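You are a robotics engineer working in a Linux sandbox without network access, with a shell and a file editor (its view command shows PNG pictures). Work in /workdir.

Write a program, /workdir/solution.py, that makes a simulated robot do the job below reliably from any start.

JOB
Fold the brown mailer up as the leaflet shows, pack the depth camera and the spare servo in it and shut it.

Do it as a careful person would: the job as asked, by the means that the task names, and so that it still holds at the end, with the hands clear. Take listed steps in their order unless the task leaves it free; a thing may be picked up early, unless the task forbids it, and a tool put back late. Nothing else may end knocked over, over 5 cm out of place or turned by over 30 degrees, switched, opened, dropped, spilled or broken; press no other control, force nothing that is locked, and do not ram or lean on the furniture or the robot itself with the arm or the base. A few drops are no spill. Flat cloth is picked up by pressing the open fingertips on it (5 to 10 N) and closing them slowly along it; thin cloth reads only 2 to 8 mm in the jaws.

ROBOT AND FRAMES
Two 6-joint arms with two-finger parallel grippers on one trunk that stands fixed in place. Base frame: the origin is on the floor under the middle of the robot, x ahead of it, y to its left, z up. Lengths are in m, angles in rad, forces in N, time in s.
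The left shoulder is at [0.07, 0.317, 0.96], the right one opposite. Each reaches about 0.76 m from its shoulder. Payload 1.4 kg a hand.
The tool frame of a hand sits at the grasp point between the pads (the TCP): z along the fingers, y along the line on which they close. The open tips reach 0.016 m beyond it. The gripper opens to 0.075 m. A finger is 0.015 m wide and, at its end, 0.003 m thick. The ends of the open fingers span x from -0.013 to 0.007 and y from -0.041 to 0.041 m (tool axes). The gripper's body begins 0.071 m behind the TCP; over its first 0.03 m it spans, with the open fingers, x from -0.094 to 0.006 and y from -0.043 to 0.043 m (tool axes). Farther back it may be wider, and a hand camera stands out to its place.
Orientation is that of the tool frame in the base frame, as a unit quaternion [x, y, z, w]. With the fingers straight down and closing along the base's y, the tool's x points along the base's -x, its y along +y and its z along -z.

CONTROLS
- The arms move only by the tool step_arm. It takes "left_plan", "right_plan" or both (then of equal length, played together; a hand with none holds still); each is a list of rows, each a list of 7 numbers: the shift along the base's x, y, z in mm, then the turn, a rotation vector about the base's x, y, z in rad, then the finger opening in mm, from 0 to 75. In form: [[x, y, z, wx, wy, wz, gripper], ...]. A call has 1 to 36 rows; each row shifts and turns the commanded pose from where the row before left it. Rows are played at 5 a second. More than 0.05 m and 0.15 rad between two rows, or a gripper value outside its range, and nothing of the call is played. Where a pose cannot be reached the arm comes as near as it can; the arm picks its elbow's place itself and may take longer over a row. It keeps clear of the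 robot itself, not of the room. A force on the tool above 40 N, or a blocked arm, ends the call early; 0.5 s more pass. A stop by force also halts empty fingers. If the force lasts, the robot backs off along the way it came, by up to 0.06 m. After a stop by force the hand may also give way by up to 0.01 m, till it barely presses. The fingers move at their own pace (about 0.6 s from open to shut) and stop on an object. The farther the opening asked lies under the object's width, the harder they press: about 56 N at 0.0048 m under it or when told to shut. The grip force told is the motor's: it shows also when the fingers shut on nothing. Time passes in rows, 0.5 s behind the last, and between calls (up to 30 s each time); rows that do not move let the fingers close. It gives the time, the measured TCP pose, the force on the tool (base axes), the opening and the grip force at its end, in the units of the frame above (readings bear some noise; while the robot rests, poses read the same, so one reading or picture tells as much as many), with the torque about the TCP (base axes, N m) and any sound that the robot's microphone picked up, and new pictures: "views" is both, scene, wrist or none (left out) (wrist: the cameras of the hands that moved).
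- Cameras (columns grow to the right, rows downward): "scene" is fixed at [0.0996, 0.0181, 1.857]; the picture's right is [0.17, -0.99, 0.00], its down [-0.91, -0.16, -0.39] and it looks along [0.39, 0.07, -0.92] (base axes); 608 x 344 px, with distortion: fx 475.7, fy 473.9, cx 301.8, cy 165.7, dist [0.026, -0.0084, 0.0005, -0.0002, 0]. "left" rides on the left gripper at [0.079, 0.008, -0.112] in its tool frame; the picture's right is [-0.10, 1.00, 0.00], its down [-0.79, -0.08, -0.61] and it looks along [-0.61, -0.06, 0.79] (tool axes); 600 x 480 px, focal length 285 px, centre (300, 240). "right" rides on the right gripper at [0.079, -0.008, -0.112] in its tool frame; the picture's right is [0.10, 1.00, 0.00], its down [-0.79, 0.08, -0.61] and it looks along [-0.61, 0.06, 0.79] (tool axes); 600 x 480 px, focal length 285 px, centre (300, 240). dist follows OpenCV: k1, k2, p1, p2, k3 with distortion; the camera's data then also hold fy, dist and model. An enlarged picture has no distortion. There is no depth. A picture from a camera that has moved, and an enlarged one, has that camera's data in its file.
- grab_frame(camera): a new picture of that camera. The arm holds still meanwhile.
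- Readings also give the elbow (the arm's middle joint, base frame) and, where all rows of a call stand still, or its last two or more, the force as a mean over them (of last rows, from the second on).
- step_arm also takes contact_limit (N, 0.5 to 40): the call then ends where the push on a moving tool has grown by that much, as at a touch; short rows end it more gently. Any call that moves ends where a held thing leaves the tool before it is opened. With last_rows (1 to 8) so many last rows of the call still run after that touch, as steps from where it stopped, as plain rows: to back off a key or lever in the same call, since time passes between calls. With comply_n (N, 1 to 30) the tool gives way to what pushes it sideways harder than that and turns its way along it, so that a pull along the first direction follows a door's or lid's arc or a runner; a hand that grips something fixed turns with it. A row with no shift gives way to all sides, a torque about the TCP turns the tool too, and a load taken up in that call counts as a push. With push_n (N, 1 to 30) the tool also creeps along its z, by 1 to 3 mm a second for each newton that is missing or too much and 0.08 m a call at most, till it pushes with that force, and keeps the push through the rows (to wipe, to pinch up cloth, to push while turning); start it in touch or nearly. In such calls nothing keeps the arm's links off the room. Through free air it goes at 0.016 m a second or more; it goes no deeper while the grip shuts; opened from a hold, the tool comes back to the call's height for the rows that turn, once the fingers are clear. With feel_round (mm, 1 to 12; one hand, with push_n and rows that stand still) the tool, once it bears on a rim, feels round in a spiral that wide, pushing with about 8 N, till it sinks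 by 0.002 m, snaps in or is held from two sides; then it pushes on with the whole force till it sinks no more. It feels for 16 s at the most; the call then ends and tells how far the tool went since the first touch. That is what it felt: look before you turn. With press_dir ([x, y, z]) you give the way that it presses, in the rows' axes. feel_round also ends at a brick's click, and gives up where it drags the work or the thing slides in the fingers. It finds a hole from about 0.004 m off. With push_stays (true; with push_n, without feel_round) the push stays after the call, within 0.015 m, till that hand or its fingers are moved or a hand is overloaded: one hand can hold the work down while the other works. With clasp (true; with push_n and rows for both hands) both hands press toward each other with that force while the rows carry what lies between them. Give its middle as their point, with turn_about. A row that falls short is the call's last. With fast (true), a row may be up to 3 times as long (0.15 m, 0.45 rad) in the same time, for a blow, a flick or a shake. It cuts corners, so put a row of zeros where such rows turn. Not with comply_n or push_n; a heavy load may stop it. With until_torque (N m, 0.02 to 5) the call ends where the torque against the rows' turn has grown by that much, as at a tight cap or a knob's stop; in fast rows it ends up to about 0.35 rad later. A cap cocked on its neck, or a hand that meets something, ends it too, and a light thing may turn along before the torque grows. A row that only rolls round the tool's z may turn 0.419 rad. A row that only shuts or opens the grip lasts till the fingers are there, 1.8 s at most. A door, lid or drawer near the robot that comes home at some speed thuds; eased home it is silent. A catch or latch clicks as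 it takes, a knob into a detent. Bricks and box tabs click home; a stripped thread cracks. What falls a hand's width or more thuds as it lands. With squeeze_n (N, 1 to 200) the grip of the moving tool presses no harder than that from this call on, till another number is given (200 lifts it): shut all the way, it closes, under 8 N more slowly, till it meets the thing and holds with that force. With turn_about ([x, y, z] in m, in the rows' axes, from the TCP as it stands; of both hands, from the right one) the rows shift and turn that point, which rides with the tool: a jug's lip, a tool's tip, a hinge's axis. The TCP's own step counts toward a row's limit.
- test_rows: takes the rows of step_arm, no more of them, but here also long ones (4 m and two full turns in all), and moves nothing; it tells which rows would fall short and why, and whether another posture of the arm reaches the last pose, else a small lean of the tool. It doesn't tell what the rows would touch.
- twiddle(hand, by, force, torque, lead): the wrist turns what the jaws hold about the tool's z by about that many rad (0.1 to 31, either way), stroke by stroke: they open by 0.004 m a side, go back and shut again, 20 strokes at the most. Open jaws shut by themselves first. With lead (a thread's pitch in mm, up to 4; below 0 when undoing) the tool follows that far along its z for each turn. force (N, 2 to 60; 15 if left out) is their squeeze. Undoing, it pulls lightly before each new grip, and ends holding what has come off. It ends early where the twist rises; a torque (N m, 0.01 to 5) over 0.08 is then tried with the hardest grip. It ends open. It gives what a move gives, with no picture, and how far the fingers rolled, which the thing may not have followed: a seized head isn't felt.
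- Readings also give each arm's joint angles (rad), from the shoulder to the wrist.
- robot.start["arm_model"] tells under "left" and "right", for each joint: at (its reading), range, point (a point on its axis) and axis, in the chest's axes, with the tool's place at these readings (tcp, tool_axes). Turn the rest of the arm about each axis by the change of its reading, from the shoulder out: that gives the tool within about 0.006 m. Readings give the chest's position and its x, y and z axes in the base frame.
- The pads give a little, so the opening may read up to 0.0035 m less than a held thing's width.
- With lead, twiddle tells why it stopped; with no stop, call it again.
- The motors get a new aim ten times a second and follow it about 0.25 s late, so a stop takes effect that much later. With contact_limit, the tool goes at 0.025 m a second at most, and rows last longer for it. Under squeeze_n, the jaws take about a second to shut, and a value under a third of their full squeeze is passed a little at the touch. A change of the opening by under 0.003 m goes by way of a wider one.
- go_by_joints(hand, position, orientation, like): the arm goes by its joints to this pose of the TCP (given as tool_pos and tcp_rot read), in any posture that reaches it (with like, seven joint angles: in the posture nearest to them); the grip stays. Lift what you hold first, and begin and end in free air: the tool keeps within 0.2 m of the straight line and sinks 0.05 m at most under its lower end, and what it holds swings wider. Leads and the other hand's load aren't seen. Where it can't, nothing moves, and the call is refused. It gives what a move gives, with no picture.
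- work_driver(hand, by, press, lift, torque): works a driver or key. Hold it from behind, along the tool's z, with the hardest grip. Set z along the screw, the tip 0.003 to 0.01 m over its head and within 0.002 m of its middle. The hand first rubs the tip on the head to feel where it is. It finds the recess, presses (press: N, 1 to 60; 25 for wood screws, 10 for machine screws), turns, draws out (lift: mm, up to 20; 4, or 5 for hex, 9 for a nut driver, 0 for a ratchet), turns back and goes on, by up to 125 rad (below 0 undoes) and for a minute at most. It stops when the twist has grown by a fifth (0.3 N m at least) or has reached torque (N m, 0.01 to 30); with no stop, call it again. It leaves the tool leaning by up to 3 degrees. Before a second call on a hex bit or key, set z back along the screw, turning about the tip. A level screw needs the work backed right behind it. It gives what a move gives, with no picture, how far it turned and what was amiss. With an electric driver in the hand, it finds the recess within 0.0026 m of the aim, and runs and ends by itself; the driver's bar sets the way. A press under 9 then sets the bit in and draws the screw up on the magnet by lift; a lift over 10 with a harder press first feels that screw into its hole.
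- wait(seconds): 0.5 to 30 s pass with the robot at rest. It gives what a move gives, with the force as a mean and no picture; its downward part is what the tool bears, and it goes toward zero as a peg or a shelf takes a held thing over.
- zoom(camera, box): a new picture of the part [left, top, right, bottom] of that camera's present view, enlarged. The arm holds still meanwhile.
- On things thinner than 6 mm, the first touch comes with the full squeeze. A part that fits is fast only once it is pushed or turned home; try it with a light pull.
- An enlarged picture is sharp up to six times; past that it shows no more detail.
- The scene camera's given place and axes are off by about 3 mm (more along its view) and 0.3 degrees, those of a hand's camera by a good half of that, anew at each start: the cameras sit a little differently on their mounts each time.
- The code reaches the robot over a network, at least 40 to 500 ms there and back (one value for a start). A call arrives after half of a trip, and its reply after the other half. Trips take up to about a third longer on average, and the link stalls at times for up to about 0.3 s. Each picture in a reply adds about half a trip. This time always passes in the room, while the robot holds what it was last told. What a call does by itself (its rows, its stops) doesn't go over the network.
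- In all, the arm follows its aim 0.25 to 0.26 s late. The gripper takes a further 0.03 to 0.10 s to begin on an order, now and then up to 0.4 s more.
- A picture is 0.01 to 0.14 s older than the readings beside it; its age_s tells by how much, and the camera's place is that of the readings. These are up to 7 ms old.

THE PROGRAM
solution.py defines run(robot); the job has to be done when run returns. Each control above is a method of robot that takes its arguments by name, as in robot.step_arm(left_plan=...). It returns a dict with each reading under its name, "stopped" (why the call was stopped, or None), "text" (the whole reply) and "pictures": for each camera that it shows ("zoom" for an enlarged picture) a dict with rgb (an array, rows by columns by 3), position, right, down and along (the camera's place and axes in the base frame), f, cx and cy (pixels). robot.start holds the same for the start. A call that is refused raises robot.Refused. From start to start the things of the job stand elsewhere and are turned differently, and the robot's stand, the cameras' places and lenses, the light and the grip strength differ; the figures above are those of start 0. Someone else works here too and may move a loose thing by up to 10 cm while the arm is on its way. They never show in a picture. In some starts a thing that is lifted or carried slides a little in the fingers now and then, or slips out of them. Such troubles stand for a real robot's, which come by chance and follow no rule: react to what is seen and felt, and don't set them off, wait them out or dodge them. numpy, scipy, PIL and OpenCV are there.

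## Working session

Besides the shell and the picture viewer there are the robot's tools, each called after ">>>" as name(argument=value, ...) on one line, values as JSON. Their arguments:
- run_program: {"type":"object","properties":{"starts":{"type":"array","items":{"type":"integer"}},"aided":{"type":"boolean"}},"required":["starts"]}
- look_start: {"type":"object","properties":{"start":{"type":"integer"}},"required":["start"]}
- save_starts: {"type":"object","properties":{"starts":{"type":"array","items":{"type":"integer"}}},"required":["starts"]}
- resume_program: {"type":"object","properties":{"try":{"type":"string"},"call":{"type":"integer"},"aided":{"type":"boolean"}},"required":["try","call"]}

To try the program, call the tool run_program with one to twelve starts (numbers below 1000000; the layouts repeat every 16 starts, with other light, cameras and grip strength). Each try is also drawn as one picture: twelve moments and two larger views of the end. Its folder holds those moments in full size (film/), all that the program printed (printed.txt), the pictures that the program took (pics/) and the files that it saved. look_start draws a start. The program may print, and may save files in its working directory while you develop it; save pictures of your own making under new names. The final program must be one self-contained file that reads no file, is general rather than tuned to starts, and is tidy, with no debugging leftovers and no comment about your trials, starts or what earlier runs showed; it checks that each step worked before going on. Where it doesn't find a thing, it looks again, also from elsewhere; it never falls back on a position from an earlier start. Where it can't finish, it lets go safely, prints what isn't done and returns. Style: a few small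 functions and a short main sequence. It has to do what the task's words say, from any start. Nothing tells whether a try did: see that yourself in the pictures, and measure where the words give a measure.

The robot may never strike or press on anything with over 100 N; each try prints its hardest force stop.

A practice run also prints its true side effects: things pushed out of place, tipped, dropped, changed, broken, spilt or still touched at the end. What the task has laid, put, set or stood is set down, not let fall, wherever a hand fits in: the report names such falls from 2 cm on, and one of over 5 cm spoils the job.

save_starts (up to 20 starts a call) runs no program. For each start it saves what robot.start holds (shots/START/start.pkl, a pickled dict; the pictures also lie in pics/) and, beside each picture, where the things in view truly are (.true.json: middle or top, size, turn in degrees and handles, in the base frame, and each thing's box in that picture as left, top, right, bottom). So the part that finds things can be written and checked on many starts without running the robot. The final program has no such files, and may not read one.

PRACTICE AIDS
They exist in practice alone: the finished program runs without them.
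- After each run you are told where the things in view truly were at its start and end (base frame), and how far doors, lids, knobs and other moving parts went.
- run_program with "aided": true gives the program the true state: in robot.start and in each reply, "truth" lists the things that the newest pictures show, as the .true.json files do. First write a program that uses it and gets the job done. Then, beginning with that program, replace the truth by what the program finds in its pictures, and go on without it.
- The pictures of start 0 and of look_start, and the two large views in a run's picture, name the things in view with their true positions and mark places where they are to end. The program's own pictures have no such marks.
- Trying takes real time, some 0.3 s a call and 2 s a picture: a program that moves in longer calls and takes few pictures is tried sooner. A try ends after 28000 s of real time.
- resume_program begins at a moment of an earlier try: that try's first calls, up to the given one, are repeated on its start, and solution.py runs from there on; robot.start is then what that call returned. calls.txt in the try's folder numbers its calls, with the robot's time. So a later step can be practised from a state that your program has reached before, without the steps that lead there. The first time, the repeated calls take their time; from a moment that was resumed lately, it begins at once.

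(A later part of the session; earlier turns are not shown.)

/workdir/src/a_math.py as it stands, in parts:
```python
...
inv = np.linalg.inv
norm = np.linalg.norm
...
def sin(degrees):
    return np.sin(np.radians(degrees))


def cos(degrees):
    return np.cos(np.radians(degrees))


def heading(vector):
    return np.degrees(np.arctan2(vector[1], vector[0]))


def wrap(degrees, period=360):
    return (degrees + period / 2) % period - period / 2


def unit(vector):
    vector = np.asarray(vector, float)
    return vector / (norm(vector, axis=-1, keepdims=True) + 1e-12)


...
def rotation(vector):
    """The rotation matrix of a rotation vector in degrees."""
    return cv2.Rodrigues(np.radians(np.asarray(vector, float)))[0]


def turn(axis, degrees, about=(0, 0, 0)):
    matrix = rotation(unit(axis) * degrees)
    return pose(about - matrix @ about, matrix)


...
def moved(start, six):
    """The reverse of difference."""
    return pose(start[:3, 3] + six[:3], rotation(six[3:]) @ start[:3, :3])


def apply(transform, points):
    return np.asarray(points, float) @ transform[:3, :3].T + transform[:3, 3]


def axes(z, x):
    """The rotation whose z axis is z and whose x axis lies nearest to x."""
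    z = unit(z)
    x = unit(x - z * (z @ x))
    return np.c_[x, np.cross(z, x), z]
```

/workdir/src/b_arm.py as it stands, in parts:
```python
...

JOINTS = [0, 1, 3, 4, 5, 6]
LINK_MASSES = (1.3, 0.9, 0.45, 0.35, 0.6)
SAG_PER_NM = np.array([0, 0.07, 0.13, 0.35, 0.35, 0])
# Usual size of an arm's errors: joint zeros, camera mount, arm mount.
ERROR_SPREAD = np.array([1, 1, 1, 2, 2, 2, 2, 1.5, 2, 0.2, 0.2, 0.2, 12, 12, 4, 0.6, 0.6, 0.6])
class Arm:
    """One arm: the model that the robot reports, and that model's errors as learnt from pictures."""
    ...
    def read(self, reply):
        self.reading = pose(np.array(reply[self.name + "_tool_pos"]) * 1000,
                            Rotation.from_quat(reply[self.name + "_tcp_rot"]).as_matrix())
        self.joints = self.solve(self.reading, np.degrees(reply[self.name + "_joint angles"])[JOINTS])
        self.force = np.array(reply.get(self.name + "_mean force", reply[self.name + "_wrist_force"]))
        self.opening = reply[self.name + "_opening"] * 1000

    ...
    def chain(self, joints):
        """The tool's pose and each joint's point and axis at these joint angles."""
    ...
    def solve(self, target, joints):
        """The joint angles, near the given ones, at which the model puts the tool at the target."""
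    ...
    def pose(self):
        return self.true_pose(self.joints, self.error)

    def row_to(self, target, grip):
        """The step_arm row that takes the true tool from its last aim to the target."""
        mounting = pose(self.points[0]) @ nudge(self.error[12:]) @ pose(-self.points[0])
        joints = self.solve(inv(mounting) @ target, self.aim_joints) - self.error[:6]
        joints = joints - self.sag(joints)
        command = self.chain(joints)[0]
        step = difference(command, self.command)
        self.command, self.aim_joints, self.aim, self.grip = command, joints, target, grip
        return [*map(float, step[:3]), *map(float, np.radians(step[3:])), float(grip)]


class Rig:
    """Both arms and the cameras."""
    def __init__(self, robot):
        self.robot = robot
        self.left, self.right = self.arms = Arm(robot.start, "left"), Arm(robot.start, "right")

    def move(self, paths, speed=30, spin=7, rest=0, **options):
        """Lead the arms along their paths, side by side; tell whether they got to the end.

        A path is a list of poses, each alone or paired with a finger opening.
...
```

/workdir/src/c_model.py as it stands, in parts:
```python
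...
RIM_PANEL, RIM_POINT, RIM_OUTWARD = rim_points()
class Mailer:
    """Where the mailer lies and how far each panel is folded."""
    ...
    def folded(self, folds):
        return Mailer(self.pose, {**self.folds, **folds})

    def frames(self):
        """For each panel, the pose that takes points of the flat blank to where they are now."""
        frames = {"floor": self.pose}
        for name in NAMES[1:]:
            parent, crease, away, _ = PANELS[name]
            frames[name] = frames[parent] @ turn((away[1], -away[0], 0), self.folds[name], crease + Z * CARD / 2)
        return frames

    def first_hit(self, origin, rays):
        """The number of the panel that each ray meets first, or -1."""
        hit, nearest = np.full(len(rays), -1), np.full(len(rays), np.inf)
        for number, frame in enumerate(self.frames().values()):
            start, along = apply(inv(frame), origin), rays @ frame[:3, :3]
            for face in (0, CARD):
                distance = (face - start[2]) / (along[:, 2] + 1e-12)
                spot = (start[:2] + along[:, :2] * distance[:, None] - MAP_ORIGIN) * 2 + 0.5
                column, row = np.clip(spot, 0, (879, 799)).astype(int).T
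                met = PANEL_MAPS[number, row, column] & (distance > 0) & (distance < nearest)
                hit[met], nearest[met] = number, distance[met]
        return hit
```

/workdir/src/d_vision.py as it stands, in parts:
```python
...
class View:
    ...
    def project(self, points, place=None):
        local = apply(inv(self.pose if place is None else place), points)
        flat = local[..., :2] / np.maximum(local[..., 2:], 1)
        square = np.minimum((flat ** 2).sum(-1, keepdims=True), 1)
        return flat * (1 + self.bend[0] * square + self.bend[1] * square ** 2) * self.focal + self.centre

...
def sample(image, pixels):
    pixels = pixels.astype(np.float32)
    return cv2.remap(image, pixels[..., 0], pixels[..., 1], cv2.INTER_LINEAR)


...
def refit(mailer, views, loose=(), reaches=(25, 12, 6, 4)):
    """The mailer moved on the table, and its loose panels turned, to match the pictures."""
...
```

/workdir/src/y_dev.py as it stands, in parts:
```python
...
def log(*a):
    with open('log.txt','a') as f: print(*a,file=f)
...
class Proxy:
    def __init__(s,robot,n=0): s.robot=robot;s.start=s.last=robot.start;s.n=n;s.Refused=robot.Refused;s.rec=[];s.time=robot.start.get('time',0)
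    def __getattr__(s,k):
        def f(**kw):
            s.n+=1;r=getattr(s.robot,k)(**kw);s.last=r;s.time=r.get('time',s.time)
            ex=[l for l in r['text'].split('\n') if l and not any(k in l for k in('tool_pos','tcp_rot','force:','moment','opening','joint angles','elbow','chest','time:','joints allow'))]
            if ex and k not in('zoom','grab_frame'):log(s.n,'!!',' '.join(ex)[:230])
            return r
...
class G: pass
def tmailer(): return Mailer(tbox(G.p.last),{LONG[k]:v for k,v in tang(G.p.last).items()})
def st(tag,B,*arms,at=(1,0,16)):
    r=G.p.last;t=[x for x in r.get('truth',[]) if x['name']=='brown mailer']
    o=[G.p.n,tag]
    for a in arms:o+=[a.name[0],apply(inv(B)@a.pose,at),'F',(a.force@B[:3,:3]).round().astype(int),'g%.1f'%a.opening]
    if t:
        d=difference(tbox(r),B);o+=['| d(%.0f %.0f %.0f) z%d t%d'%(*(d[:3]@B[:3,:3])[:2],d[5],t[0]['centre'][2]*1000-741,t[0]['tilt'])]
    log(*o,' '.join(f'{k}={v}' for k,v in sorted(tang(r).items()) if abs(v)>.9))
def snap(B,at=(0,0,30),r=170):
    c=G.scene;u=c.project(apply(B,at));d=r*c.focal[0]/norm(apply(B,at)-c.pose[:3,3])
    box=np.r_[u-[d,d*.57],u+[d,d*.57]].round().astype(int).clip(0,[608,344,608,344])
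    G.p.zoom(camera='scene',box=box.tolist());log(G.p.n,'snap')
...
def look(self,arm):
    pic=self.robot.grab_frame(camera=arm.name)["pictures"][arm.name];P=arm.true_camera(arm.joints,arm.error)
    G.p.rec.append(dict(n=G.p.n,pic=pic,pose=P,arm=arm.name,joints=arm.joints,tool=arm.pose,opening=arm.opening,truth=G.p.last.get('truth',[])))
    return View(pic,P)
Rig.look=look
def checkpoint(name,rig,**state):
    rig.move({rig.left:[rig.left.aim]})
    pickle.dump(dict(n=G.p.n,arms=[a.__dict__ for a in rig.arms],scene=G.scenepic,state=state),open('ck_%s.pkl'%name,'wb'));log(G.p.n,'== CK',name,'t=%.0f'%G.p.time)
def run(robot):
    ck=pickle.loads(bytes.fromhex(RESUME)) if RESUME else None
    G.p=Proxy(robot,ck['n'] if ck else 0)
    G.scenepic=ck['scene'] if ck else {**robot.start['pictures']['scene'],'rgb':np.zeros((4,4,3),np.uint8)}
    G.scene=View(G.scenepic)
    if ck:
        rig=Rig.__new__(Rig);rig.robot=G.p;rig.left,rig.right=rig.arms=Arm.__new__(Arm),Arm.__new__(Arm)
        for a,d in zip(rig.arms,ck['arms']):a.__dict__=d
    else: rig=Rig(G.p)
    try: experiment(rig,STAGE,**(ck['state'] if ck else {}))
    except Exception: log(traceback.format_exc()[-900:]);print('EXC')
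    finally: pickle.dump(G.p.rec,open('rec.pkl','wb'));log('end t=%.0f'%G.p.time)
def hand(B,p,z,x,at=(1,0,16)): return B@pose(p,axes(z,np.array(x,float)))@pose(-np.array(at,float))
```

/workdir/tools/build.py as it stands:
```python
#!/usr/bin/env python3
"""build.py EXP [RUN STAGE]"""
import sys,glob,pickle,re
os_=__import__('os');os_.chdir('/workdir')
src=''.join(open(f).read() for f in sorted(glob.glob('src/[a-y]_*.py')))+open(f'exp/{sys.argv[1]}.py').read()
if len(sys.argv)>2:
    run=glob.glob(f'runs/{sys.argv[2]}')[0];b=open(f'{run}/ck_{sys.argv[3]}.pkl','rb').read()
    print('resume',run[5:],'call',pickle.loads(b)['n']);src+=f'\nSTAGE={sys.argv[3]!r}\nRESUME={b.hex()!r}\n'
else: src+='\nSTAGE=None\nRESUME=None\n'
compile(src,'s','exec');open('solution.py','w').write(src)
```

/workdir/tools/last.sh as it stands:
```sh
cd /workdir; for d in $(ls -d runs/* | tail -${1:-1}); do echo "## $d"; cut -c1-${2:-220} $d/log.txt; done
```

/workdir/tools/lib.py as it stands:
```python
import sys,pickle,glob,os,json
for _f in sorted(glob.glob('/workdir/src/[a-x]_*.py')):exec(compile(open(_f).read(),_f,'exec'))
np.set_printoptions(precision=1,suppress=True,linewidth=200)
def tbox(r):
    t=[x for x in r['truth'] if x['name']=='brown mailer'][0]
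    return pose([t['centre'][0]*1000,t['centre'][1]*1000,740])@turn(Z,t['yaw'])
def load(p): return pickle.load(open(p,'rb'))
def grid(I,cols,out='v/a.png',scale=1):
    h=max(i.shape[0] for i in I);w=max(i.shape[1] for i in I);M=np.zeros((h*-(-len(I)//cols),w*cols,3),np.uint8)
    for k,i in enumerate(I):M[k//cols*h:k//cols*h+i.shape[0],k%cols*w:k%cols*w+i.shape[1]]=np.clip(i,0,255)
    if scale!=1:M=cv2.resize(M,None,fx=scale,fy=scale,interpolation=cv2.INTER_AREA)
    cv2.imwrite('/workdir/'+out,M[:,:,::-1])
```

View /workdir/v/a.png

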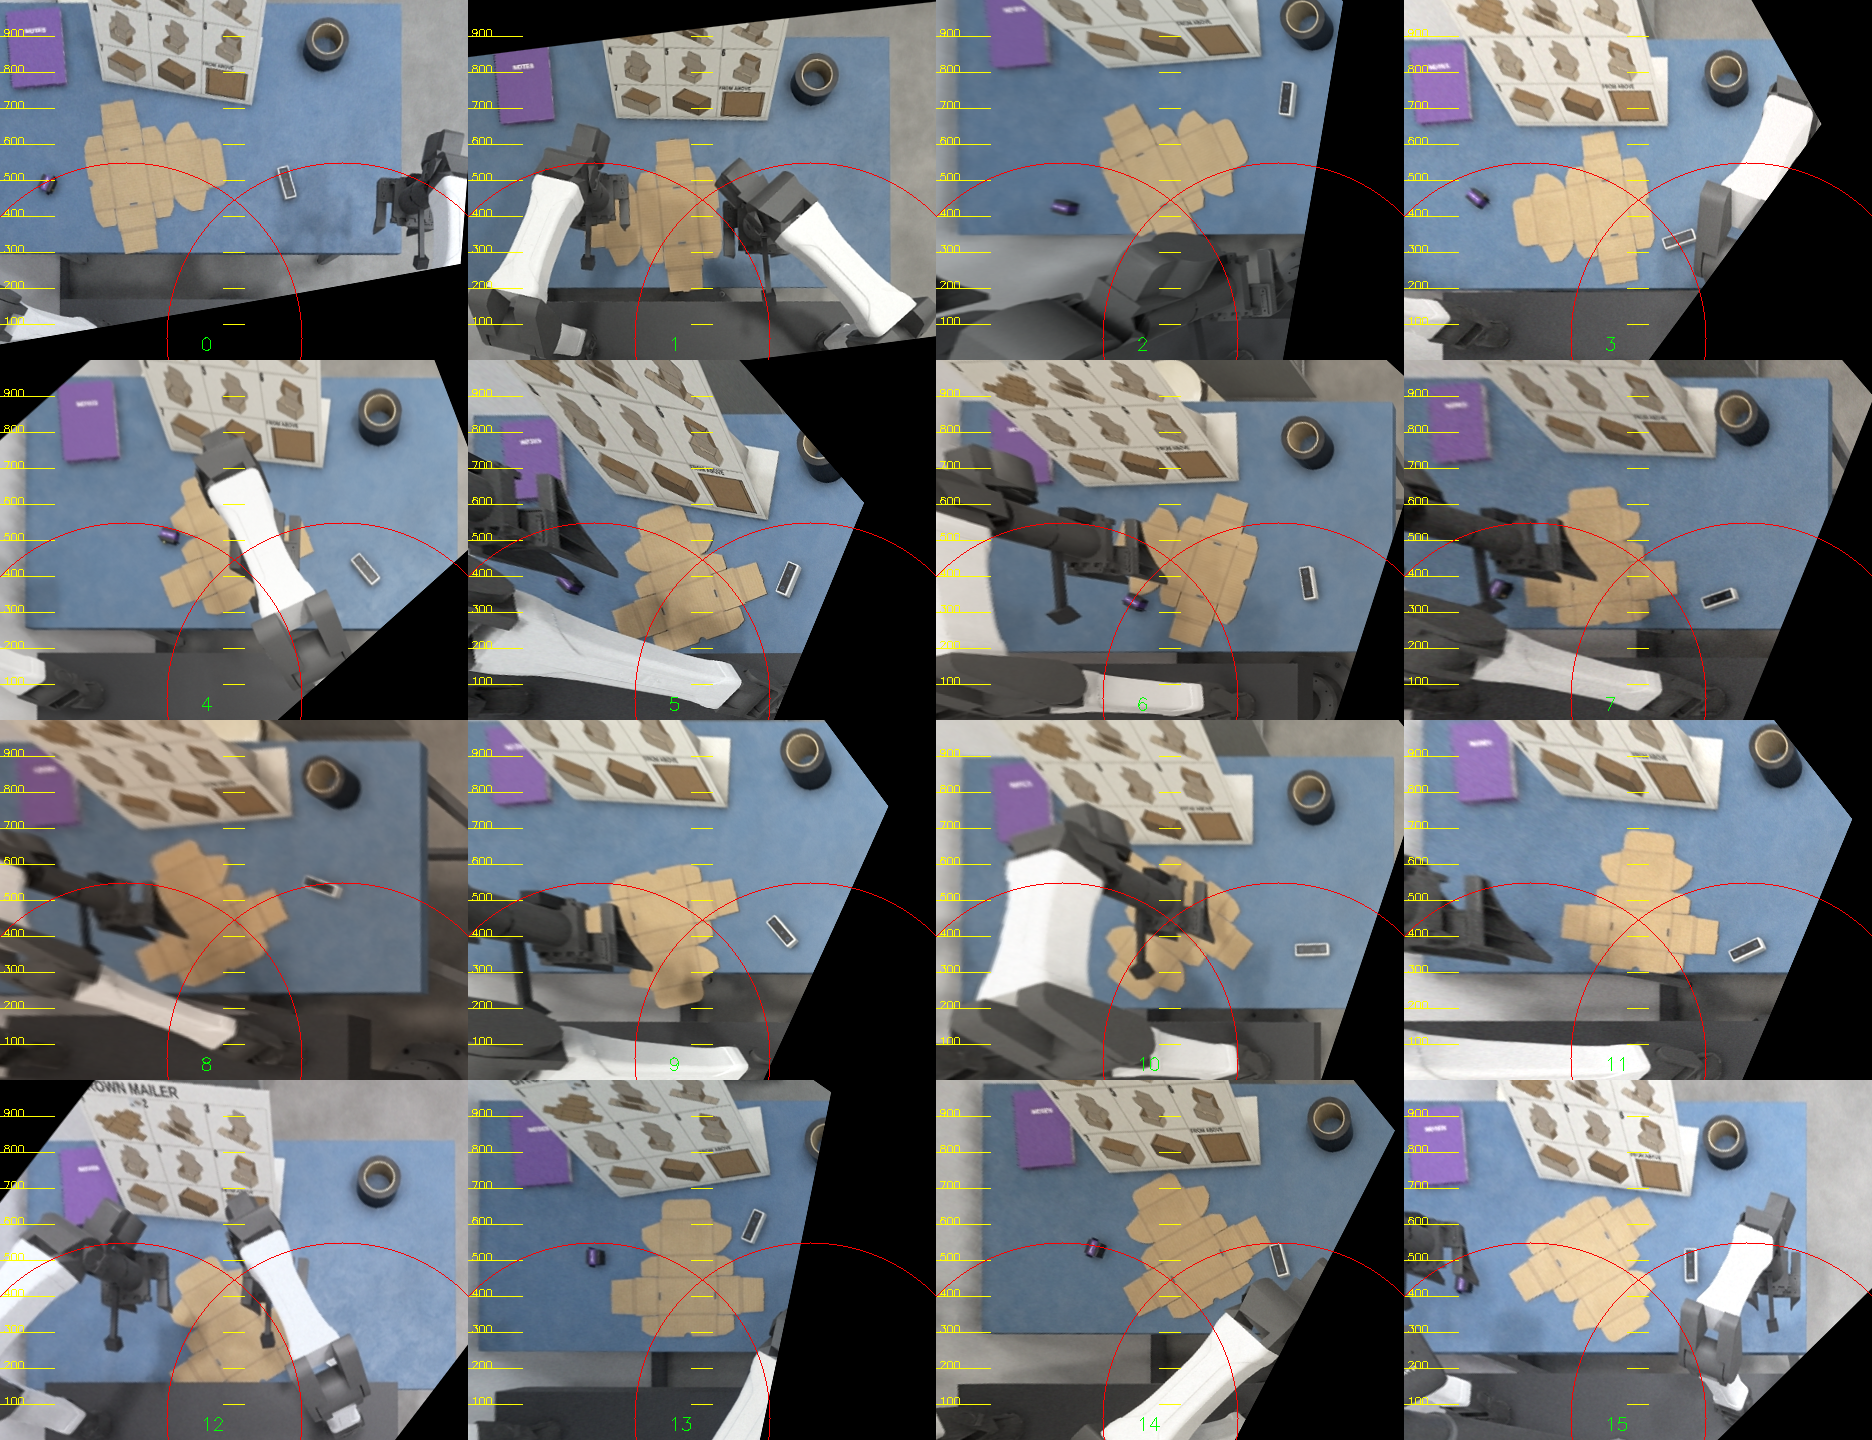

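View /workdir/v/b.png

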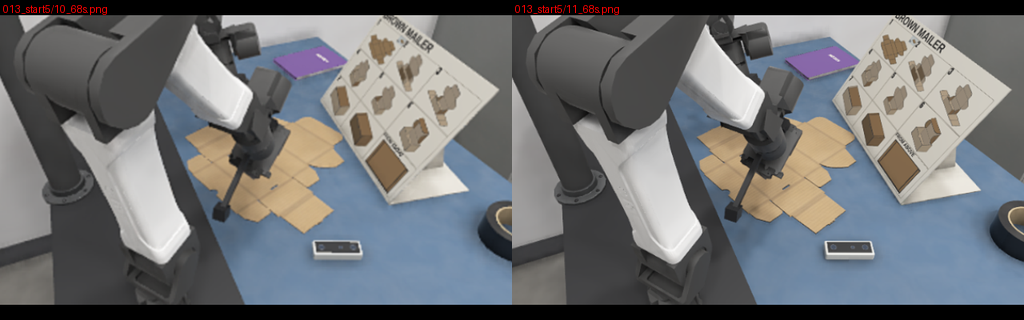

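```bash
cd /workdir && python3 - <<'E'
s=open('src/b_arm.py').read()
s=s.replace('''Arm(robot.start, "right")
''','''Arm(robot.start, "right")

    def arm(self, side):
        return self.right if side > 0 else self.left
''')
open('src/b_arm.py','w').write(s)
s=open('src/y_dev.py').read()
s=s.replace("def checkpoint(","""_play=Rig.play
def play(self,rows,options):
    ok=_play(self,rows,options)
    for a in rows:G.p.mech.append(dict(n=G.p.n,arm=a.name,q=a.joints,qc=a.aim_joints,F=np.array(self.reply[a.name+'_wrist_force']),M=np.array(self.reply[a.name+'_moment']),ok=ok))
    return ok
Rig.play=play
def checkpoint(""").replace("s.rec=[];","s.rec=[];s.mech=[];").replace("finally: pickle","finally: pickle.dump(G.p.mech,open('mech.pkl','wb'));pickle")
open('src/y_dev.py','w').write(s)
E
cat > src/e_hands.py <<'E'


# ---------------------------------------------------------------- placing the hands

TIP = np.array([1.2, 0, 16])


def facing(azimuth, tilt, roll=0):
    """Fingers tilted from straight down toward an azimuth. Without roll, the hand's camera trails."""
    ahead = np.array([cos(azimuth), sin(azimuth), 0])
    return axes(ahead * sin(tilt) - Z * cos(tilt), -ahead * cos(tilt) - Z * sin(tilt)) @ rotation(Z * roll)


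def tip_at(place, attitude, finger=0):
    """The tool's pose with the middle of the tips, or a tip that far along the jaws' line, at a place."""
    return pose(place, attitude) @ pose(-TIP - finger * Y)


def touching(folds, panel, spot, attitude, gap=0):
    """The tool's pose with the shut fingertips on a panel's outer face, at a spot of the flat blank."""
    frame = Mailer(np.eye(4), folds).frames()[panel]
    corner = abs(frame[:3, 2] @ attitude) @ (5.2, 2, 0)
    return tip_at(apply(frame, (*spot, -corner - gap)), attitude)


def mirrored(tool, side):
    """A tool pose meant for the right side, as it is for the given side."""
    return np.diag([side, 1, 1, 1]) @ tool @ np.diag([1, side, 1, 1])


def raised(tool, height):
    return pose(Z * height) @ tool


def drawn_back(tool, distance):
    return tool @ pose(-Z * distance)
E
cat > exp/e2.py <<'E'
def see(rig,M,loose=(),arms=None):
    M=refit(M,[rig.look(a) for a in arms or rig.arms],loose)
    t=tmailer();log('   see',M.pose[:2,3],'%.1f'%heading(M.pose[:,0]),'true',t.pose[:2,3],'%.0f'%heading(t.pose[:,0]),*['%s %.1f/%.1f'%(n,M.folds[n],t.folds[n]) for n in loose]);return M
def drag(rig,M,goal):
    mid=np.array([0,40,3])
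    for k in range(5):
        d=wrap(heading(goal[:,0])-heading(M.pose[:,0]));c=apply(M.pose,mid);sh=apply(goal,mid)-c
        if abs(d)<4 and norm(sh)<12:break
        d=np.clip(d,-50,50)
        P=lambda s,t,h:tip_at(c+sh*t+rotation(Z*d*(t-.5))@(-s*85*Y)+Z*h,facing(s*55,30))
        rig.move({rig.arm(s):[(P(s,0,50),0),P(s,0,6)] for s in(-1,1)},rest=1)
        rig.move({rig.arm(s):[P(s,0,-4)] for s in(-1,1)},speed=3,rest=1);st('press',pose(Z*740),*rig.arms)
        rig.move({rig.arm(s):[P(s,t,-4) for t in np.linspace(.1,1.1,11)] for s in(-1,1)},speed=10);st('drag',pose(Z*740),*rig.arms)
        rig.move({rig.arm(s):[P(s,1.1,0),P(s,1.1,4),P(s,1.1,10),P(s,1.1,90)] for s in(-1,1)},rest=3)
        M=see(rig,Mailer(pose(sh)@turn(Z,d,c)@M.pose))
    return M
def pinch(rig,M,side,near,c,d,width,sq,press,top=40,lean=5):
    a=rig.arm(side);R=facing(180,lean);s=-np.sign(R[:,1]@d);B=M.pose
    def P(h,roll,g):
        p=np.array([*c,3+h]);return B@mirrored(turn(np.cross(d,Z),roll,p)@tip_at(p,R,s*g/2),near)
    def S(t): st(t+' A%s'%apply(inv(B)@a.pose,(1,near*s*a.opening/2,16)),B,a,at=(1,-near*s*a.opening/2,16))
    rig.move({a:[(P(60,-2,74),74),P(5,-2,74)]},rest=2);snap(B);S('above')
    rig.move({a:[P(-1.5,-2,74)]},speed=3,rest=2);S('touch')
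    rig.move({a:[(P(-1.5,-2,width),width-2)]},rest=5,squeeze_n=sq);S('close')
    rig.move({a:[P(-press,-2,width)]},speed=3,rest=1);S('press')
    rig.move({a:[(P(-press,-2,width),45)]},rest=4);S('sq')
    for rr in((1,4,8,12),(16,20,25),(30,35,top)):
        rig.move({a:[P(-press-r*.2,r,width) for r in rr]},rest=0);S('roll%d'%rr[-1])
    rig.move({a:[(a.aim,75)]},rest=2)
    rig.move({a:[P(0,top,70),P(10,top,70),P(70,10,75)]},rest=3,squeeze_n=200);S('up')
def experiment(rig,stage,B=None,M=None):
    near=1
    if stage=='cal':
        M=drag(rig,Mailer(B),pose([390,85*near,740])@turn(Z,180))
        rig.move({rig.arm(s):[(tip_at([350,-s*230+40,860],facing(s*70,15)),75)] for s in(-1,1)},rest=3);M=see(rig,M)
        checkpoint('B',rig,M=M)
    pinch(rig,M,-near,near,(-22,-44),-Y,67.8,16,8)
    rig.move({rig.arm(s):[(tip_at([350,-s*230+40,860],facing(s*70,15)),75)] for s in(-1,1)},rest=3);M=see(rig,M.folded({'front':15}),['front'])
    pinch(rig,M,near,near,(0,203),Y,63,14,8)
    rig.move({rig.arm(s):[(tip_at([350,-s*230+40,860],facing(s*70,15)),75)] for s in(-1,1)},rest=3);M=see(rig,M.folded({'flap':15}),['front','flap'])
    checkpoint('pinched',rig,M=M)
E
python3 tools/build.py e2 014_start11 cal
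```

```text
resume 014_start11 call 29
```

>>> resume_program(try="014_start11", call=29, aided=true)

```text
start 11: the program ran to its end; ended at 92 s after 34 calls; force stops 1, the hardest at 40 N; side effects: none; picture: runs/017_start11/film.png
truly, at the start (base frame, m): brown mailer middle [0.416, -0.017, 0.741], turned -96.0 degrees; depth camera middle [0.358, -0.314, 0.749], turned -64.0 degrees; brown mailer inside top [0.42, -0.017, 0.743], turned -96.0 degrees; spare servo middle [0.383, 0.296, 0.75], turned 124.0 degrees; brown mailer left front ear middle [0.347, 0.094, 0.741], turned to -0.0 degrees (shut 90.0, open 0.0); brown mailer left outer wall middle [0.429, 0.097, 0.741], turned to -0.0 degrees (shut 90.0, open 0.0); brown mailer front wall middle [0.335, -0.008, 0.741], turned to 0.0 degrees (shut 90.0, open 0.0); brown mailer left wall top middle [0.432, 0.13, 0.741], turned to -0.0 degrees (shut 90.0, open 0.0); brown mailer left inner wall middle [0.436, 0.163, 0.741], turned to -0.0 degrees (shut 90.0, open 0.0); brown mailer right front ear middle [0.325, -0.11, 0.741], turned to -0.0 degrees (shut 90.0, open 0.0); brown mailer left back ear middle [0.508, 0.076, 0.741], turned to 0.0 degrees (shut 90.0, open 0.0); brown mailer right outer wall middle [0.404, -0.13, 0.741], turned to -0.0 degrees (shut 90.0, open 0.0); brown mailer right wall top middle [0.4, -0.164, 0.741], turned to -0.0 degrees (shut 90.0, open 0.0); brown mailer back wall middle [0.498, -0.026, 0.741], turned to -0.0 degrees (shut 90.0, open 0.0); brown mailer right inner wall middle [0.397, -0.196, 0.741], turned to -0.0 degrees (shut 90.0, open 0.0); brown mailer right back ear middle [0.485, -0.127, 0.741], turned to 0.0 degrees (shut 90.0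, open 0.0)
truly, at the end (base frame, m): brown mailer middle [0.392, 0.078, 0.742], turned -154.0 degrees; depth camera middle [0.358, -0.314, 0.749], turned -64.0 degrees; brown mailer inside top [0.394, 0.074, 0.743], turned -154.0 degrees; spare servo middle [0.383, 0.296, 0.75], turned 124.0 degrees; brown mailer right lid wing middle [0.38, -0.11, 0.742], turned to 0.3 degrees (shut 90.0, open 0.0); brown mailer front wall middle [0.356, 0.151, 0.742], turned to 0.2 degrees (shut 90.0, open 0.0); brown mailer left front ear middle [0.448, 0.195, 0.742], turned to 0.2 degrees (shut 90.0, open 0.0); brown mailer right back ear middle [0.336, -0.04, 0.742], turned to 0.5 degrees (shut 90.0, open 0.0); brown mailer tuck flap middle [0.498, -0.137, 0.742], turned to 0.1 degrees (shut 90.0, open 0.0); brown mailer lid middle [0.464, -0.068, 0.742], turned to 0.1 degrees (shut 90.0, open 0.0); brown mailer right front ear middle [0.265, 0.104, 0.742], turned to 0.0 degrees (shut 90.0, open 0.0); brown mailer left outer wall middle [0.494, 0.128, 0.742], turned to 0.0 degrees (shut 90.0, open 0.0); brown mailer back wall middle [0.429, 0.004, 0.742], turned to -0.1 degrees (shut 90.0, open 0.0); brown mailer left wall top middle [0.525, 0.143, 0.742], turned to 0.0 degrees (shut 90.0, open 0.0); brown mailer right wall top middle [0.26, 0.012, 0.741], turned to -0.0 degrees (shut 90.0, open 0.0); brown mailer right inner wall middle [0.23, -0.003, 0.741], turned to -0.0 degrees (shut 90.0, open 0.0)
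truly, parts that move: brown mailer left front ear turns from 90 (shut) to 0 (open) degrees: -0 at the start, -0 to 0.2 on the way, 0.2 at the end; brown mailer left outer wall turns from 90 (shut) to 0 (open) degrees: -0 at the start, -0 to 0.1 on the way, 0 at the end; brown mailer front wall turns from 90 (shut) to 0 (open) degrees: 0 at the start, 0 to 0.2 on the way, 0.2 at the end; brown mailer left wall top turns from 90 (shut) to 0 (open) degrees: -0 at the start, -0 to -0 on the way, 0 at the end; brown mailer left inner wall turns from 90 (shut) to 0 (open) degrees: -0 at the start, -0 to -0 on the way, 0 at the end; brown mailer right front ear turns from 90 (shut) to 0 (open) degrees: -0 at the start, -0 to -0 on the way, 0 at the end; brown mailer left back ear turns from 90 (shut) to 0 (open) degrees: 0 at the start, 0 to 0.3 on the way, 0.3 at the end; brown mailer right outer wall turns from 90 (shut) to 0 (open) degrees: -0 at the start, -0.1 to 0.1 on the way, -0.1 at the end
EXC
```

```bash
/workdir/tools/last.sh
```

```text
## runs/017_start11
31 press l [417.7  57.8   2.8] F [-6  6 16] g0.0 r [ 490.9 -100.1    3.2] F [-4 -2  9] g0.0 | d(416 -17 -96) z0 t0 
32 drag l [434.7 116.3   5. ] F [ 2 -3  2] g0.0 r [355.8 -19.2   4.9] F [5 2 0] g0.0 | d(380 49 -132) z0 t0 
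   see [375.9  51.6] -131.7 true [379.  50.] -132
37 press l [368.6 103.3   3. ] F [-8  6 22] g0.0 r [440.  -54.7   3.1] F [-3 -3 13] g0.0 | d(379 50 -132) z1 t0 
38 !! stops so far: 1, the hardest at 40 N stopped in row 6 (left hand): the force on the tool passed its limit at 40 N (the readings are from after the stop); the commanded pose is now the measured one
38 drag l [374.7 103.8   5.1] F [ 2 -1  3] g0.0 r [428.1 -50.2   6.6] F [-4 -3  2] g0.0 | d(381 48 -133) z1 t0 
39 !! stops so far: 1, the hardest at 40 N
   see [390.6  52.8] -161.1 true [387.  58.] -145
42 !! stops so far: 1, the hardest at 40 N
43 !! stops so far: 1, the hardest at 40 N
43 press l [386.  103.1   1.9] F [-8  8 28] g0.0 r [414.9 -70.8   2.6] F [-5 -5 18] g0.0 | d(387 58 -145) z0 t0 
44 !! stops so far: 1, the hardest at 40 N
44 drag l [400.  121.5   3.8] F [-5 -2  8] g0.0 r [393.6 -37.4   4.4] F [ 4 -3  7] g0.0 | d(391 72 -150) z0 t0 
45 !! stops so far: 1, the hardest at 40 N
   see [393.4  71.7] -167.7 true [391.  75.] -152
48 !! stops so far: 1, the hardest at 40 N
49 !! stops so far: 1, the hardest at 40 N
49 press l [389.1 120.6   2.4] F [-6  4 24] g0.0 r [408.2 -53.7   2.3] F [-6 -6 20] g0.0 | d(391 75 -152) z0 t0 
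50 !! stops so far: 1, the hardest at 40 N
50 drag l [391.  124.1   2.9] F [-9  2 19] g0.0 r [402.  -44.    4.2] F [ 6 -2  6] g0.0 | d(391 75 -152) z1 t0 
51 !! stops so far: 1, the hardest at 40 N
   see [392.   73.6] -167.9 true [391.  77.] -153
54 !! stops so far: 1, the hardest at 40 N
55 !! stops so far: 1, the hardest at 40 N
55 press l [389.  122.9   2.7] F [-8  5 23] g0.0 r [407.1 -51.8   2.3] F [-7 -6 20] g0.0 | d(391 77 -153) z0 t0 
56 !! stops so far: 1, the hardest at 40 N
56 drag l [391.  126.1   2.9] F [-9  3 21] g0.0 r [401.5 -43.4   4.4] F [ 4 -1  6] g0.0 | d(392 77 -153) z1 t0 
57 !! stops so far: 1, the hardest at 40 N
   see [393.2  73.9] -168.8 true [392.  78.] -154
60 !! stops so far: 1, the hardest at 40 N
   see [391.8  77.7] -153.6 true [392.  78.] -154
63 !! stops so far: 1, the hardest at 40 N
Traceback (most recent call last):
  File "solution.py", line 550, in run
    try: experiment(rig,STAGE,**(ck['state'] if ck else {}))
         ~~~~~~~~~~^^^^^^^^^^^^^^^^^^^^^^^^^^^^^^^^^^^^^^^^^
  File "solution.py", line 589, in experiment
    checkpoint('B',rig,M=M)
    ~~~~~~~~~~^^^^^^^^^^^^^
  File "solution.py", line 540, in checkpoint
    pickle.dump(dict(n=G.p.n,arms=[a.__dict__ for a in rig.arms],scene=G.scenepic,state=state),open('ck_%s.pkl'%name,'wb'));log(G.p.n,'== CK',name,'t=%.0f'%G.p.time)
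    ~~~~~~~~~~~^^^^^^^^^^^^^^^^^^^^^^^^^^^^^^^^^^^^^^^^^^^^^^^^^^^^^^^^^^^^^^^^^^^^^^^^^^^^^^^^^^^^^^^^^^^^^^^^^^^^^^^^^^^^
_pickle.PicklingError: Can't pickle <class '<run_path>.Mailer'>: import of module '<run_path>' failed

end t=92
```

```bash
cd /workdir && cat > tools/t2.py <<'E'
exec(open('tools/lib.py').read())
np.set_printoptions(precision=2)
for run in sys.argv[1:]:
  m=load(run+'/mech.pkl');s0=load('shots/%s/start.pkl'%run.split('start')[1])
  for h in('left','right'):
    a=Arm(s0,h);D=[];T=[]
    for r in m:
        if r['arm']!=h or not r['ok']:continue
        t,P,A=a.chain(r['q']);tau=np.cross(A,t[:3,3]-P)/1000@r['F']+A@r['M'];D.append(r['q']-r['qc']);T.append(tau)
        if h=='left':print(r['n'],D[-1],tau,r['F'])
    D=np.array(D);T=np.array(T);print(h,'deg/Nm',[np.polyfit(T[:,i],D[:,i],1).round(2) for i in range(6)])
E
python3 tools/t2.py runs/017_start11
```

```text
30 [ 0.06 -0.32 -0.05  1.02  0.6   0.38] [-0.11 -0.96 -0.41 -0.04  0.03  0.08] [-0.5  0.4  2.8]
31 [-0.04 -0.72 -0.36  1.91  0.2   0.37] [-0.6  -4.69 -0.66  0.62 -0.02  0.11] [-5.6  5.5 15.8]
32 [ 0.07 -0.09 -0.56 -1.8  -1.27  0.68] [ 0.58 -1.29 -1.71 -0.86 -0.33  0.04] [ 2.1 -2.7  1.7]
33 [-0.03  0.27  0.05 -0.3  -0.29  0.19] [ 0.25  1.23  0.55 -0.08 -0.05  0.03] [ 1.1 -1.3 -3.8]
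36 [-0.04 -0.35  0.09  0.63 -0.21 -0.74] [ 0.18 -1.   -0.6  -0.18 -0.16 -0.  ] [-0.4 -0.2  3.2]
37 [-0.01 -0.89 -0.49  2.27 -0.21 -0.3 ] [-0.22 -5.34 -0.48  0.69 -0.3   0.19] [-8.   5.9 22.3]
39 [ 0.03  0.2   0.5  -0.31  0.61  0.6 ] [ 0.42  1.45  1.16  0.32 -0.1   0.05] [-0.5 -0.9 -3.8]
42 [-0.08 -0.11  0.16  0.86  0.54 -0.4 ] [ 0.15 -0.87 -0.54 -0.16 -0.15 -0.04] [-0.2 -0.1  2.6]
43 [-0.07 -0.89 -0.24  2.45  0.55  0.04] [-0.93 -7.45 -1.43  0.54 -0.03  0.06] [-8.3  8.1 27.9]
44 [ 0.1  -0.66  0.1   0.31 -2.86  2.03] [ 1.41 -1.82  0.07  0.42 -0.9   0.33] [-5.  -1.7  7.7]
45 [ 0.07  0.34  0.16 -0.09  0.43  0.78] [ 0.18  1.1   0.5  -0.1  -0.05  0.01] [ 1.1 -1.1 -3.7]
48 [ 0.01 -0.25  0.19  0.98  0.61 -0.24] [-0.28 -1.21 -0.8  -0.25  0.   -0.04] [0.4 0.8 3.6]
49 [ 0.01 -1.05 -0.09  2.24  0.6   0.15] [-0.33 -6.48 -1.96  0.1  -0.28  0.14] [-6.   4.3 23.6]
50 [ 0.13 -0.83  0.03  1.62 -2.16  2.37] [ 0.9  -4.66 -0.17  0.82 -0.98  0.43] [-9.2  1.9 19.2]
51 [-0.05  0.28  0.04  0.13  0.53  0.67] [ 0.54  1.15  0.99  0.25 -0.24  0.09] [-0.7 -1.3 -3.4]
54 [ 0.02 -0.17 -0.22  1.43  0.67 -0.43] [-0.14 -1.02 -0.33  0.02 -0.06  0.01] [-0.8  1.   3.7]
55 [-0.18 -0.98 -0.26  2.28  0.42 -0.3 ] [-0.07 -5.83 -1.01  0.56 -0.39  0.16] [-7.8  4.6 22.8]
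56 [-0.09 -0.82 -0.22  2.34 -2.07  1.83] [ 0.35 -5.21 -0.45  0.76 -0.83  0.39] [-8.9  3.4 20.9]
57 [ 0.05  0.36 -0.19  0.4   0.52  0.49] [-0.3   1.12  0.71  0.05  0.14 -0.02] [ 1.   0.4 -3.6]
60 [-0.08  0.33  0.17 -0.58  0.59  0.56] [ 0.09  0.36 -0.   -0.27 -0.13  0.03] [ 1.2 -0.6 -1.7]
63 [-0.08  0.34  0.14 -0.55  0.59  0.56] [-0.07  0.54  0.01 -0.41 -0.01 -0.01] [ 1.8 -0.1 -2.6]
left deg/Nm [array([ 0.06, -0.02]), array([0.17, 0.04]), array([0.17, 0.  ]), array([2.08, 0.55]), array([3.05, 0.63]), array([4.42, 0.01])]
right deg/Nm [array([ 0.19, -0.11]), array([0.16, 0.26]), array([ 0.17, -0.02]), array([2.05, 0.45]), array([3.83, 0.12]), array([ 5.7 , -0.49])]
```

```bash
cd /workdir
python3 - <<'E'
s=open('src/y_dev.py').read()
s=s.replace("'joints allow'))","'joints allow','stops so far'))").replace("state=state)","state={k:('M',v.pose,v.folds) if isinstance(v,Mailer) else v for k,v in state.items()})").replace("**(ck['state'] if ck else {})","**({k:Mailer(*v[1:]) if isinstance(v,tuple) else v for k,v in ck['state'].items()} if ck else {})")
open('src/y_dev.py','w').write(s)
s=open('src/b_arm.py').read()
s=s.replace('''# Usual size''','''GIVE_PER_NM = np.array([0.17, 0.17, 0.17, 2.1, 3.2, 5.7])
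# Usual size''').replace('''    def row_to(self''','''    def pushing(self, target, force):
        """The aim at which the soft joints leave the tool at the target while its tips exert a force."""
        tool, points, directions = self.chain(self.solve(target, self.aim_joints))
        torque = np.cross(directions, apply(tool, TIP) - points) @ force / 1000
        give = torque * (GIVE_PER_NM + SAG_PER_NM)
        return moved(target, np.r_[np.radians(give) @ np.cross(directions, tool[:3, 3] - points), give @ directions])

    def row_to(self''').replace('JOINTS = [0','TIP = np.array([1.2, 0, 16])\nJOINTS = [0')
open('src/b_arm.py','w').write(s)
s=open('src/e_hands.py').read().replace('TIP = np.array([1.2, 0, 16])\n\n\n','')
open('src/e_hands.py','w').write(s)
s=open('src/c_model.py').read()
s=s.replace('''    def first_hit(self''','''    def cover(self):
        """Points spread over all panels, just inside their rims."""
        frames = np.array(list(self.frames().values()))[RIM_PANEL]
        return (np.einsum("nij,nj->ni", frames[:, :3, :3], RIM_POINT - 3 * RIM_OUTWARD) + frames[:, :3, 3])[::5]

    def first_hit(self''')
open('src/c_model.py','w').write(s)
open('src/d_vision.py','a').write('''

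def seek(mailer, views, shift, spin):
    """The mailer moved by up to shift and turned by up to spin, so that it covers card and no table."""
    for shift, spin, step in ((shift, spin, 15), (15, 6, 5)):
        line = np.arange(-shift, shift + 1, step)
        shifts = np.stack(np.meshgrid(line, line, [0]), -1).reshape(-1, 3)
        turns = [turn(Z, angle, mailer.pose[:3, 3]) for angle in np.arange(-spin, spin + 1, step / 2.5)]
        points = mailer.cover()
        scores = np.array([sum(sample(view.warmth, view.project(apply(turned, points) + shifts[:, None]))
                               .clip(-0.7, 0.5).sum(1) for view in views) for turned in turns])
        best_turn, best_shift = np.unravel_index(scores.argmax(), scores.shape)
        mailer = Mailer(pose(shifts[best_shift]) @ turns[best_turn] @ mailer.pose, mailer.folds)
    return mailer
''')
s=open('exp/e2.py').read()
s=s.replace("M=refit(M,[rig.look(a) for a in arms or rig.arms],loose)","V=[rig.look(a) for a in arms or rig.arms];M=refit(seek(M,V,60,48),V,loose)")
a=s.index("        P=lambda s,t,h");b=s.index("        M=see(rig,Mailer(pose(sh)")
s=s[:a]+'''        P=lambda s,t,h:tip_at(c+sh*t+rotation(Z*d*(t-.5))@(-s*95*Y)+Z*h,facing(s*35,13))
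        def Q(s,t,mu):
            v=unit(P(s,t+.01,0)[:3,3]-P(s,t,0)[:3,3]);return rig.arm(s).pushing(P(s,t,0),7*(mu*v-Z))
        rig.move({rig.arm(s):[(P(s,0,50),0),P(s,0,6)] for s in(-1,1)},rest=1)
        rig.move({rig.arm(s):[Q(s,0,0)] for s in(-1,1)},speed=3,rest=1);st('press',pose(Z*740),*rig.arms)
        for ts in((.1,.2,.3,.4,.5),(.6,.7,.8,.9,1)):
            rig.move({rig.arm(s):[Q(s,t,.5) for t in ts] for s in(-1,1)},speed=12);st('drag',pose(Z*740),*rig.arms)
        log('   want',*[apply(P(s,1,0),TIP) for s in(-1,1)])
        rig.move({rig.arm(s):[P(s,1,0),P(s,1,4),P(s,1,90)] for s in(-1,1)},rest=3)
'''+s[b:]
s=s.replace("range(5)","range(3)")
open('exp/e2.py','w').write(s)
E
python3 tools/build.py e2 014_start11 cal
```

```text
resume 014_start11 call 29
```

>>> resume_program(try="014_start11", call=29, aided=true)

```text
start 11: the program ran to its end; ended at 132 s after 54 calls; force stops 0; side effects: none; picture: runs/018_start11/film.png
truly, at the start (base frame, m): brown mailer middle [0.416, -0.017, 0.741], turned -96.0 degrees; depth camera middle [0.358, -0.314, 0.749], turned -64.0 degrees; brown mailer inside top [0.42, -0.017, 0.743], turned -96.0 degrees; spare servo middle [0.383, 0.296, 0.75], turned 124.0 degrees; brown mailer left front ear middle [0.347, 0.094, 0.741], turned to -0.0 degrees (shut 90.0, open 0.0); brown mailer left outer wall middle [0.429, 0.097, 0.741], turned to -0.0 degrees (shut 90.0, open 0.0); brown mailer front wall middle [0.335, -0.008, 0.741], turned to 0.0 degrees (shut 90.0, open 0.0); brown mailer left wall top middle [0.432, 0.13, 0.741], turned to -0.0 degrees (shut 90.0, open 0.0); brown mailer left inner wall middle [0.436, 0.163, 0.741], turned to -0.0 degrees (shut 90.0, open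 0.0); brown mailer right front ear middle [0.325, -0.11, 0.741], turned to -0.0 degrees (shut 90.0, open 0.0); brown mailer left back ear middle [0.508, 0.076, 0.741], turned to 0.0 degrees (shut 90.0, open 0.0); brown mailer right outer wall middle [0.404, -0.13, 0.741], turned to -0.0 degrees (shut 90.0, open 0.0); brown mailer right wall top middle [0.4, -0.164, 0.741], turned to -0.0 degrees (shut 90.0, open 0.0); brown mailer back wall middle [0.498, -0.026, 0.741], turned to -0.0 degrees (shut 90.0, open 0.0); brown mailer right inner wall middle [0.397, -0.196, 0.741], turned to -0.0 degrees (shut 90.0, open 0.0); brown mailer right back ear middle [0.485, -0.127, 0.741], turned to 0.0 degrees (shut 90.0, open 0.0)
truly, at the end (base frame, m): brown mailer middle [0.373, 0.084, 0.742], turned -167.0 degrees; depth camera middle [0.358, -0.314, 0.749], turned -64.0 degrees; brown mailer inside top [0.374, 0.081, 0.743], turned -167.0 degrees; spare servo middle [0.383, 0.296, 0.75], turned 124.0 degrees; brown mailer tuck flap middle [0.428, -0.147, 0.749], turned to 16.7 degrees (shut 90.0, open 0.0); brown mailer right lid wing middle [0.319, -0.096, 0.742], turned to 0.4 degrees (shut 90.0, open 0.0); brown mailer front wall middle [0.354, 0.164, 0.742], turned to 0.1 degrees (shut 90.0, open 0.0); brown mailer lid middle [0.411, -0.074, 0.742], turned to -0.3 degrees (shut 90.0, open 0.0); brown mailer left front ear middle [0.454, 0.187, 0.742], turned to 0.1 degrees (shut 90.0, open 0.0); brown mailer right front ear middle [0.254, 0.139, 0.742], turned to 0.1 degrees (shut 90.0, open 0.0); brown mailer right back ear middle [0.292, -0.018, 0.742], turned to 0.5 degrees (shut 90.0, open 0.0); brown mailer back wall middle [0.392, 0.005, 0.742], turned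 to -0.0 degrees (shut 90.0, open 0.0); brown mailer left lid wing middle [0.502, -0.052, 0.742], turned to 0.3 degrees (shut 90.0, open 0.0); brown mailer left outer wall middle [0.484, 0.111, 0.742], turned to -0.0 degrees (shut 90.0, open 0.0); brown mailer left wall top middle [0.517, 0.119, 0.742], turned to 0.1 degrees (shut 90.0, open 0.0); brown mailer right outer wall middle [0.262, 0.058, 0.742], turned to -0.1 degrees (shut 90.0, open 0.0)
truly, parts that move: brown mailer left front ear turns from 90 (shut) to 0 (open) degrees: -0 at the start, -0 to 0.1 on the way, 0.1 at the end; brown mailer left outer wall turns from 90 (shut) to 0 (open) degrees: -0 at the start, -0 to 0.1 on the way, -0 at the end; brown mailer front wall turns from 90 (shut) to 0 (open) degrees: 0 at the start, 0 to 0.3 on the way, 0.1 at the end; brown mailer left wall top turns from 90 (shut) to 0 (open) degrees: -0 at the start, -0 to 0.1 on the way, 0.1 at the end; brown mailer left inner wall turns from 90 (shut) to 0 (open) degrees: -0 at the start, -0 to -0 on the way, 0 at the end; brown mailer right front ear turns from 90 (shut) to 0 (open) degrees: -0 at the start, -0 to 0.1 on the way, 0.1 at the end; brown mailer left back ear turns from 90 (shut) to 0 (open) degrees: 0 at the start, 0 to 0.3 on the way, 0.3 at the end; brown mailer right outer wall turns from 90 (shut) to 0 (open) degrees: -0 at the start, -0.1 to -0 on the way, -0.1 at the end
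```

```bash
/workdir/tools/last.sh
```

```text
## runs/018_start11
31 press l [411.2  68.4   1.4] F [-2  2 10] g0.0 r [ 490.8 -109.5    1.4] F [-6 -3  9] g0.0 | d(416 -17 -96) z0 t0 
32 drag l [420.6 104.5   1.6] F [ 1 -5 11] g0.0 r [432.  -85.5   1.9] F [ 7 -1 10] g0.0 | d(398 16 -113) z0 t0 
33 drag l [429.9 131.4   1.8] F [ 3 -5 10] g0.0 r [358.  -43.1   2.6] F [ 8 -1  9] g0.0 | d(374 56 -135) z0 t0 
   want [430.1 131.1 743. ] [349.9 -41.1 743. ]
   see [370.5  60. ] -135.6 true [373.  58.] -136
38 press l [357.6 122.3   2.3] F [-4  2 10] g0.0 r [430.1 -58.8   1.9] F [-4 -4  9] g0.0 | d(373 58 -136) z1 t0 
39 drag l [386.5 136.9   2.6] F [-8  1  8] g0.0 r [403.8 -56.    1.8] F [ 7  0 10] g0.0 | d(376 67 -147) z1 t0 
40 drag l [421.9 136.3   2.5] F [-6  2  6] g0.0 r [362.3 -43.1   2.7] F [6 0 9] g0.0 | d(376 79 -163) z1 t0 
   want [425.9 133.  743. ] [354.1 -43.  743. ]
   see [375.7  79.3] -163.3 true [376.  79.] -163
45 press l [368.3 137.6   1.9] F [-2  1  9] g0.0 r [396.3 -55.8   1.9] F [-4 -3 11] g0.0 | d(376 79 -163) z1 t0 
46 drag l [374.4 140.5   1.9] F [-10   0  11] g0.0 r [393.3 -54.8   1.9] F [ 6 -1 12] g0.0 | d(376 79 -163) z1 t0 
47 drag l [390.8 143.9   2. ] F [-9  2 10] g0.0 r [385.2 -50.7   2.3] F [ 7 -1  8] g0.0 | d(380 83 -167) z1 t0 
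   want [403.8 139.  743. ] [376.2 -49.  743. ]
   see [380.8  81.7] -167.8 true [381.  82.] -168
   see [379.4  82. ] -167.9 true [381.  82.] -168
54 == CK B t=76
56 snap
56 above A[-20.5 -42.8  10.3] l [ -21.3 -117.8    7.5] F [ 0 -1  2] g75.0 | d(-2 0 -0) z1 t0 
57 touch A[-20.8 -43.3   3.3] l [ -21.6 -118.2    0.5] F [ 1 -1  3] g75.0 | d(-2 0 -0) z1 t0 
58 close A[-21.4 -44.8   2.8] l [ -22.1 -110.8    0.4] F [ 4 -3  2] g66.0 | d(-2 0 -0) z1 t0 
59 press A[-21.  -45.    0.7] l [ -21.6 -110.9   -1.8] F [ 0 -2 15] g65.9 | d(-2 0 -0) z0 t0 
60 sq A[-21.1 -46.9   0.6] l [ -21.5 -110.1   -1.6] F [ 1 -3 16] g63.2 | d(-2 -1 -0) z1 t0 
61 roll12 A[-20.3 -50.5   0.9] l [ -21.4 -106.7   12.5] F [ 0 -2 15] g57.4 | d(-1 0 -0) z1 t0 
62 roll25 A[-20.9 -54.7   1.5] l [-21.9 -97.1  21.5] F [-2  1 11] g46.9 | d(-1 -3 -0) z1 t0 
63 roll40 A[-21.8 -56.7   2.3] l [-23.1 -91.   32.1] F [ 2 -3  9] g45.5 | d(-2 -5 -0) z1 t0 
65 up A[-22.4 -45.7  71.5] l [ -21.6 -118.9   85.6] F [-4  3 -1] g74.5 | d(-1 -2 -1) z1 t0 
   see [379.8  83.8] -168.5 true [380.  84.] -169 front 0.8/0.1
70 snap
70 above A[  3.7 201.2  10.1] r [  2.6 275.7   7.1] F [4 0 1] g74.6 | d(-0 -0 -1) z1 t0 
71 touch A[  2.5 200.7   4.1] r [  1.5 275.3   1.1] F [2 0 2] g74.6 | d(-0 -0 -1) z1 t0 
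72 close A[  1.6 203.6   3.5] r [  1.2 264.6   1.1] F [4 1 2] g61.0 | d(-0 -1 -1) z1 t0 
73 press A[  1.8 203.3   1.3] r [  1.3 264.3  -1.1] F [ 3  2 10] g61.0 | d(-0 -1 -1) z1 t0 
74 sq A[  1.6 212.8   0.9] r [  1.3 262.8  -0.3] F [ 2  4 12] g50.0 | d(-0 -1 -1) z1 t0 flap=1.8
75 roll12 A[  1.6 210.9   1.8] r [  0.6 259.8  12.2] F [ 3  3 13] g50.0 | d(3 -3 0) z1 t0 flap=14.9
76 roll25 A[  1.5 210.4   2.5] r [  0.5 255.5  23.9] F [ 3  1 14] g50.0 | d(3 -3 0) z1 t0 flap=28.2
77 roll40 A[  0.5 212.4   3.1] r [ -1.1 249.6  36.2] F [ 3  0 13] g49.9 | d(7 -2 2) z1 t0 flap=44.2
79 up A[  1.7 203.8  71.9] r [  2.  277.5  85.5] F [-6 -2 -1] g74.9 | d(7 -2 1) z1 t0 flap=16.7
   see [372.5  84.3] -166.5 true [373.  84.] -167 front 0.2/0.1 flap 15.1/16.7
83 == CK pinched t=132
end t=132
```

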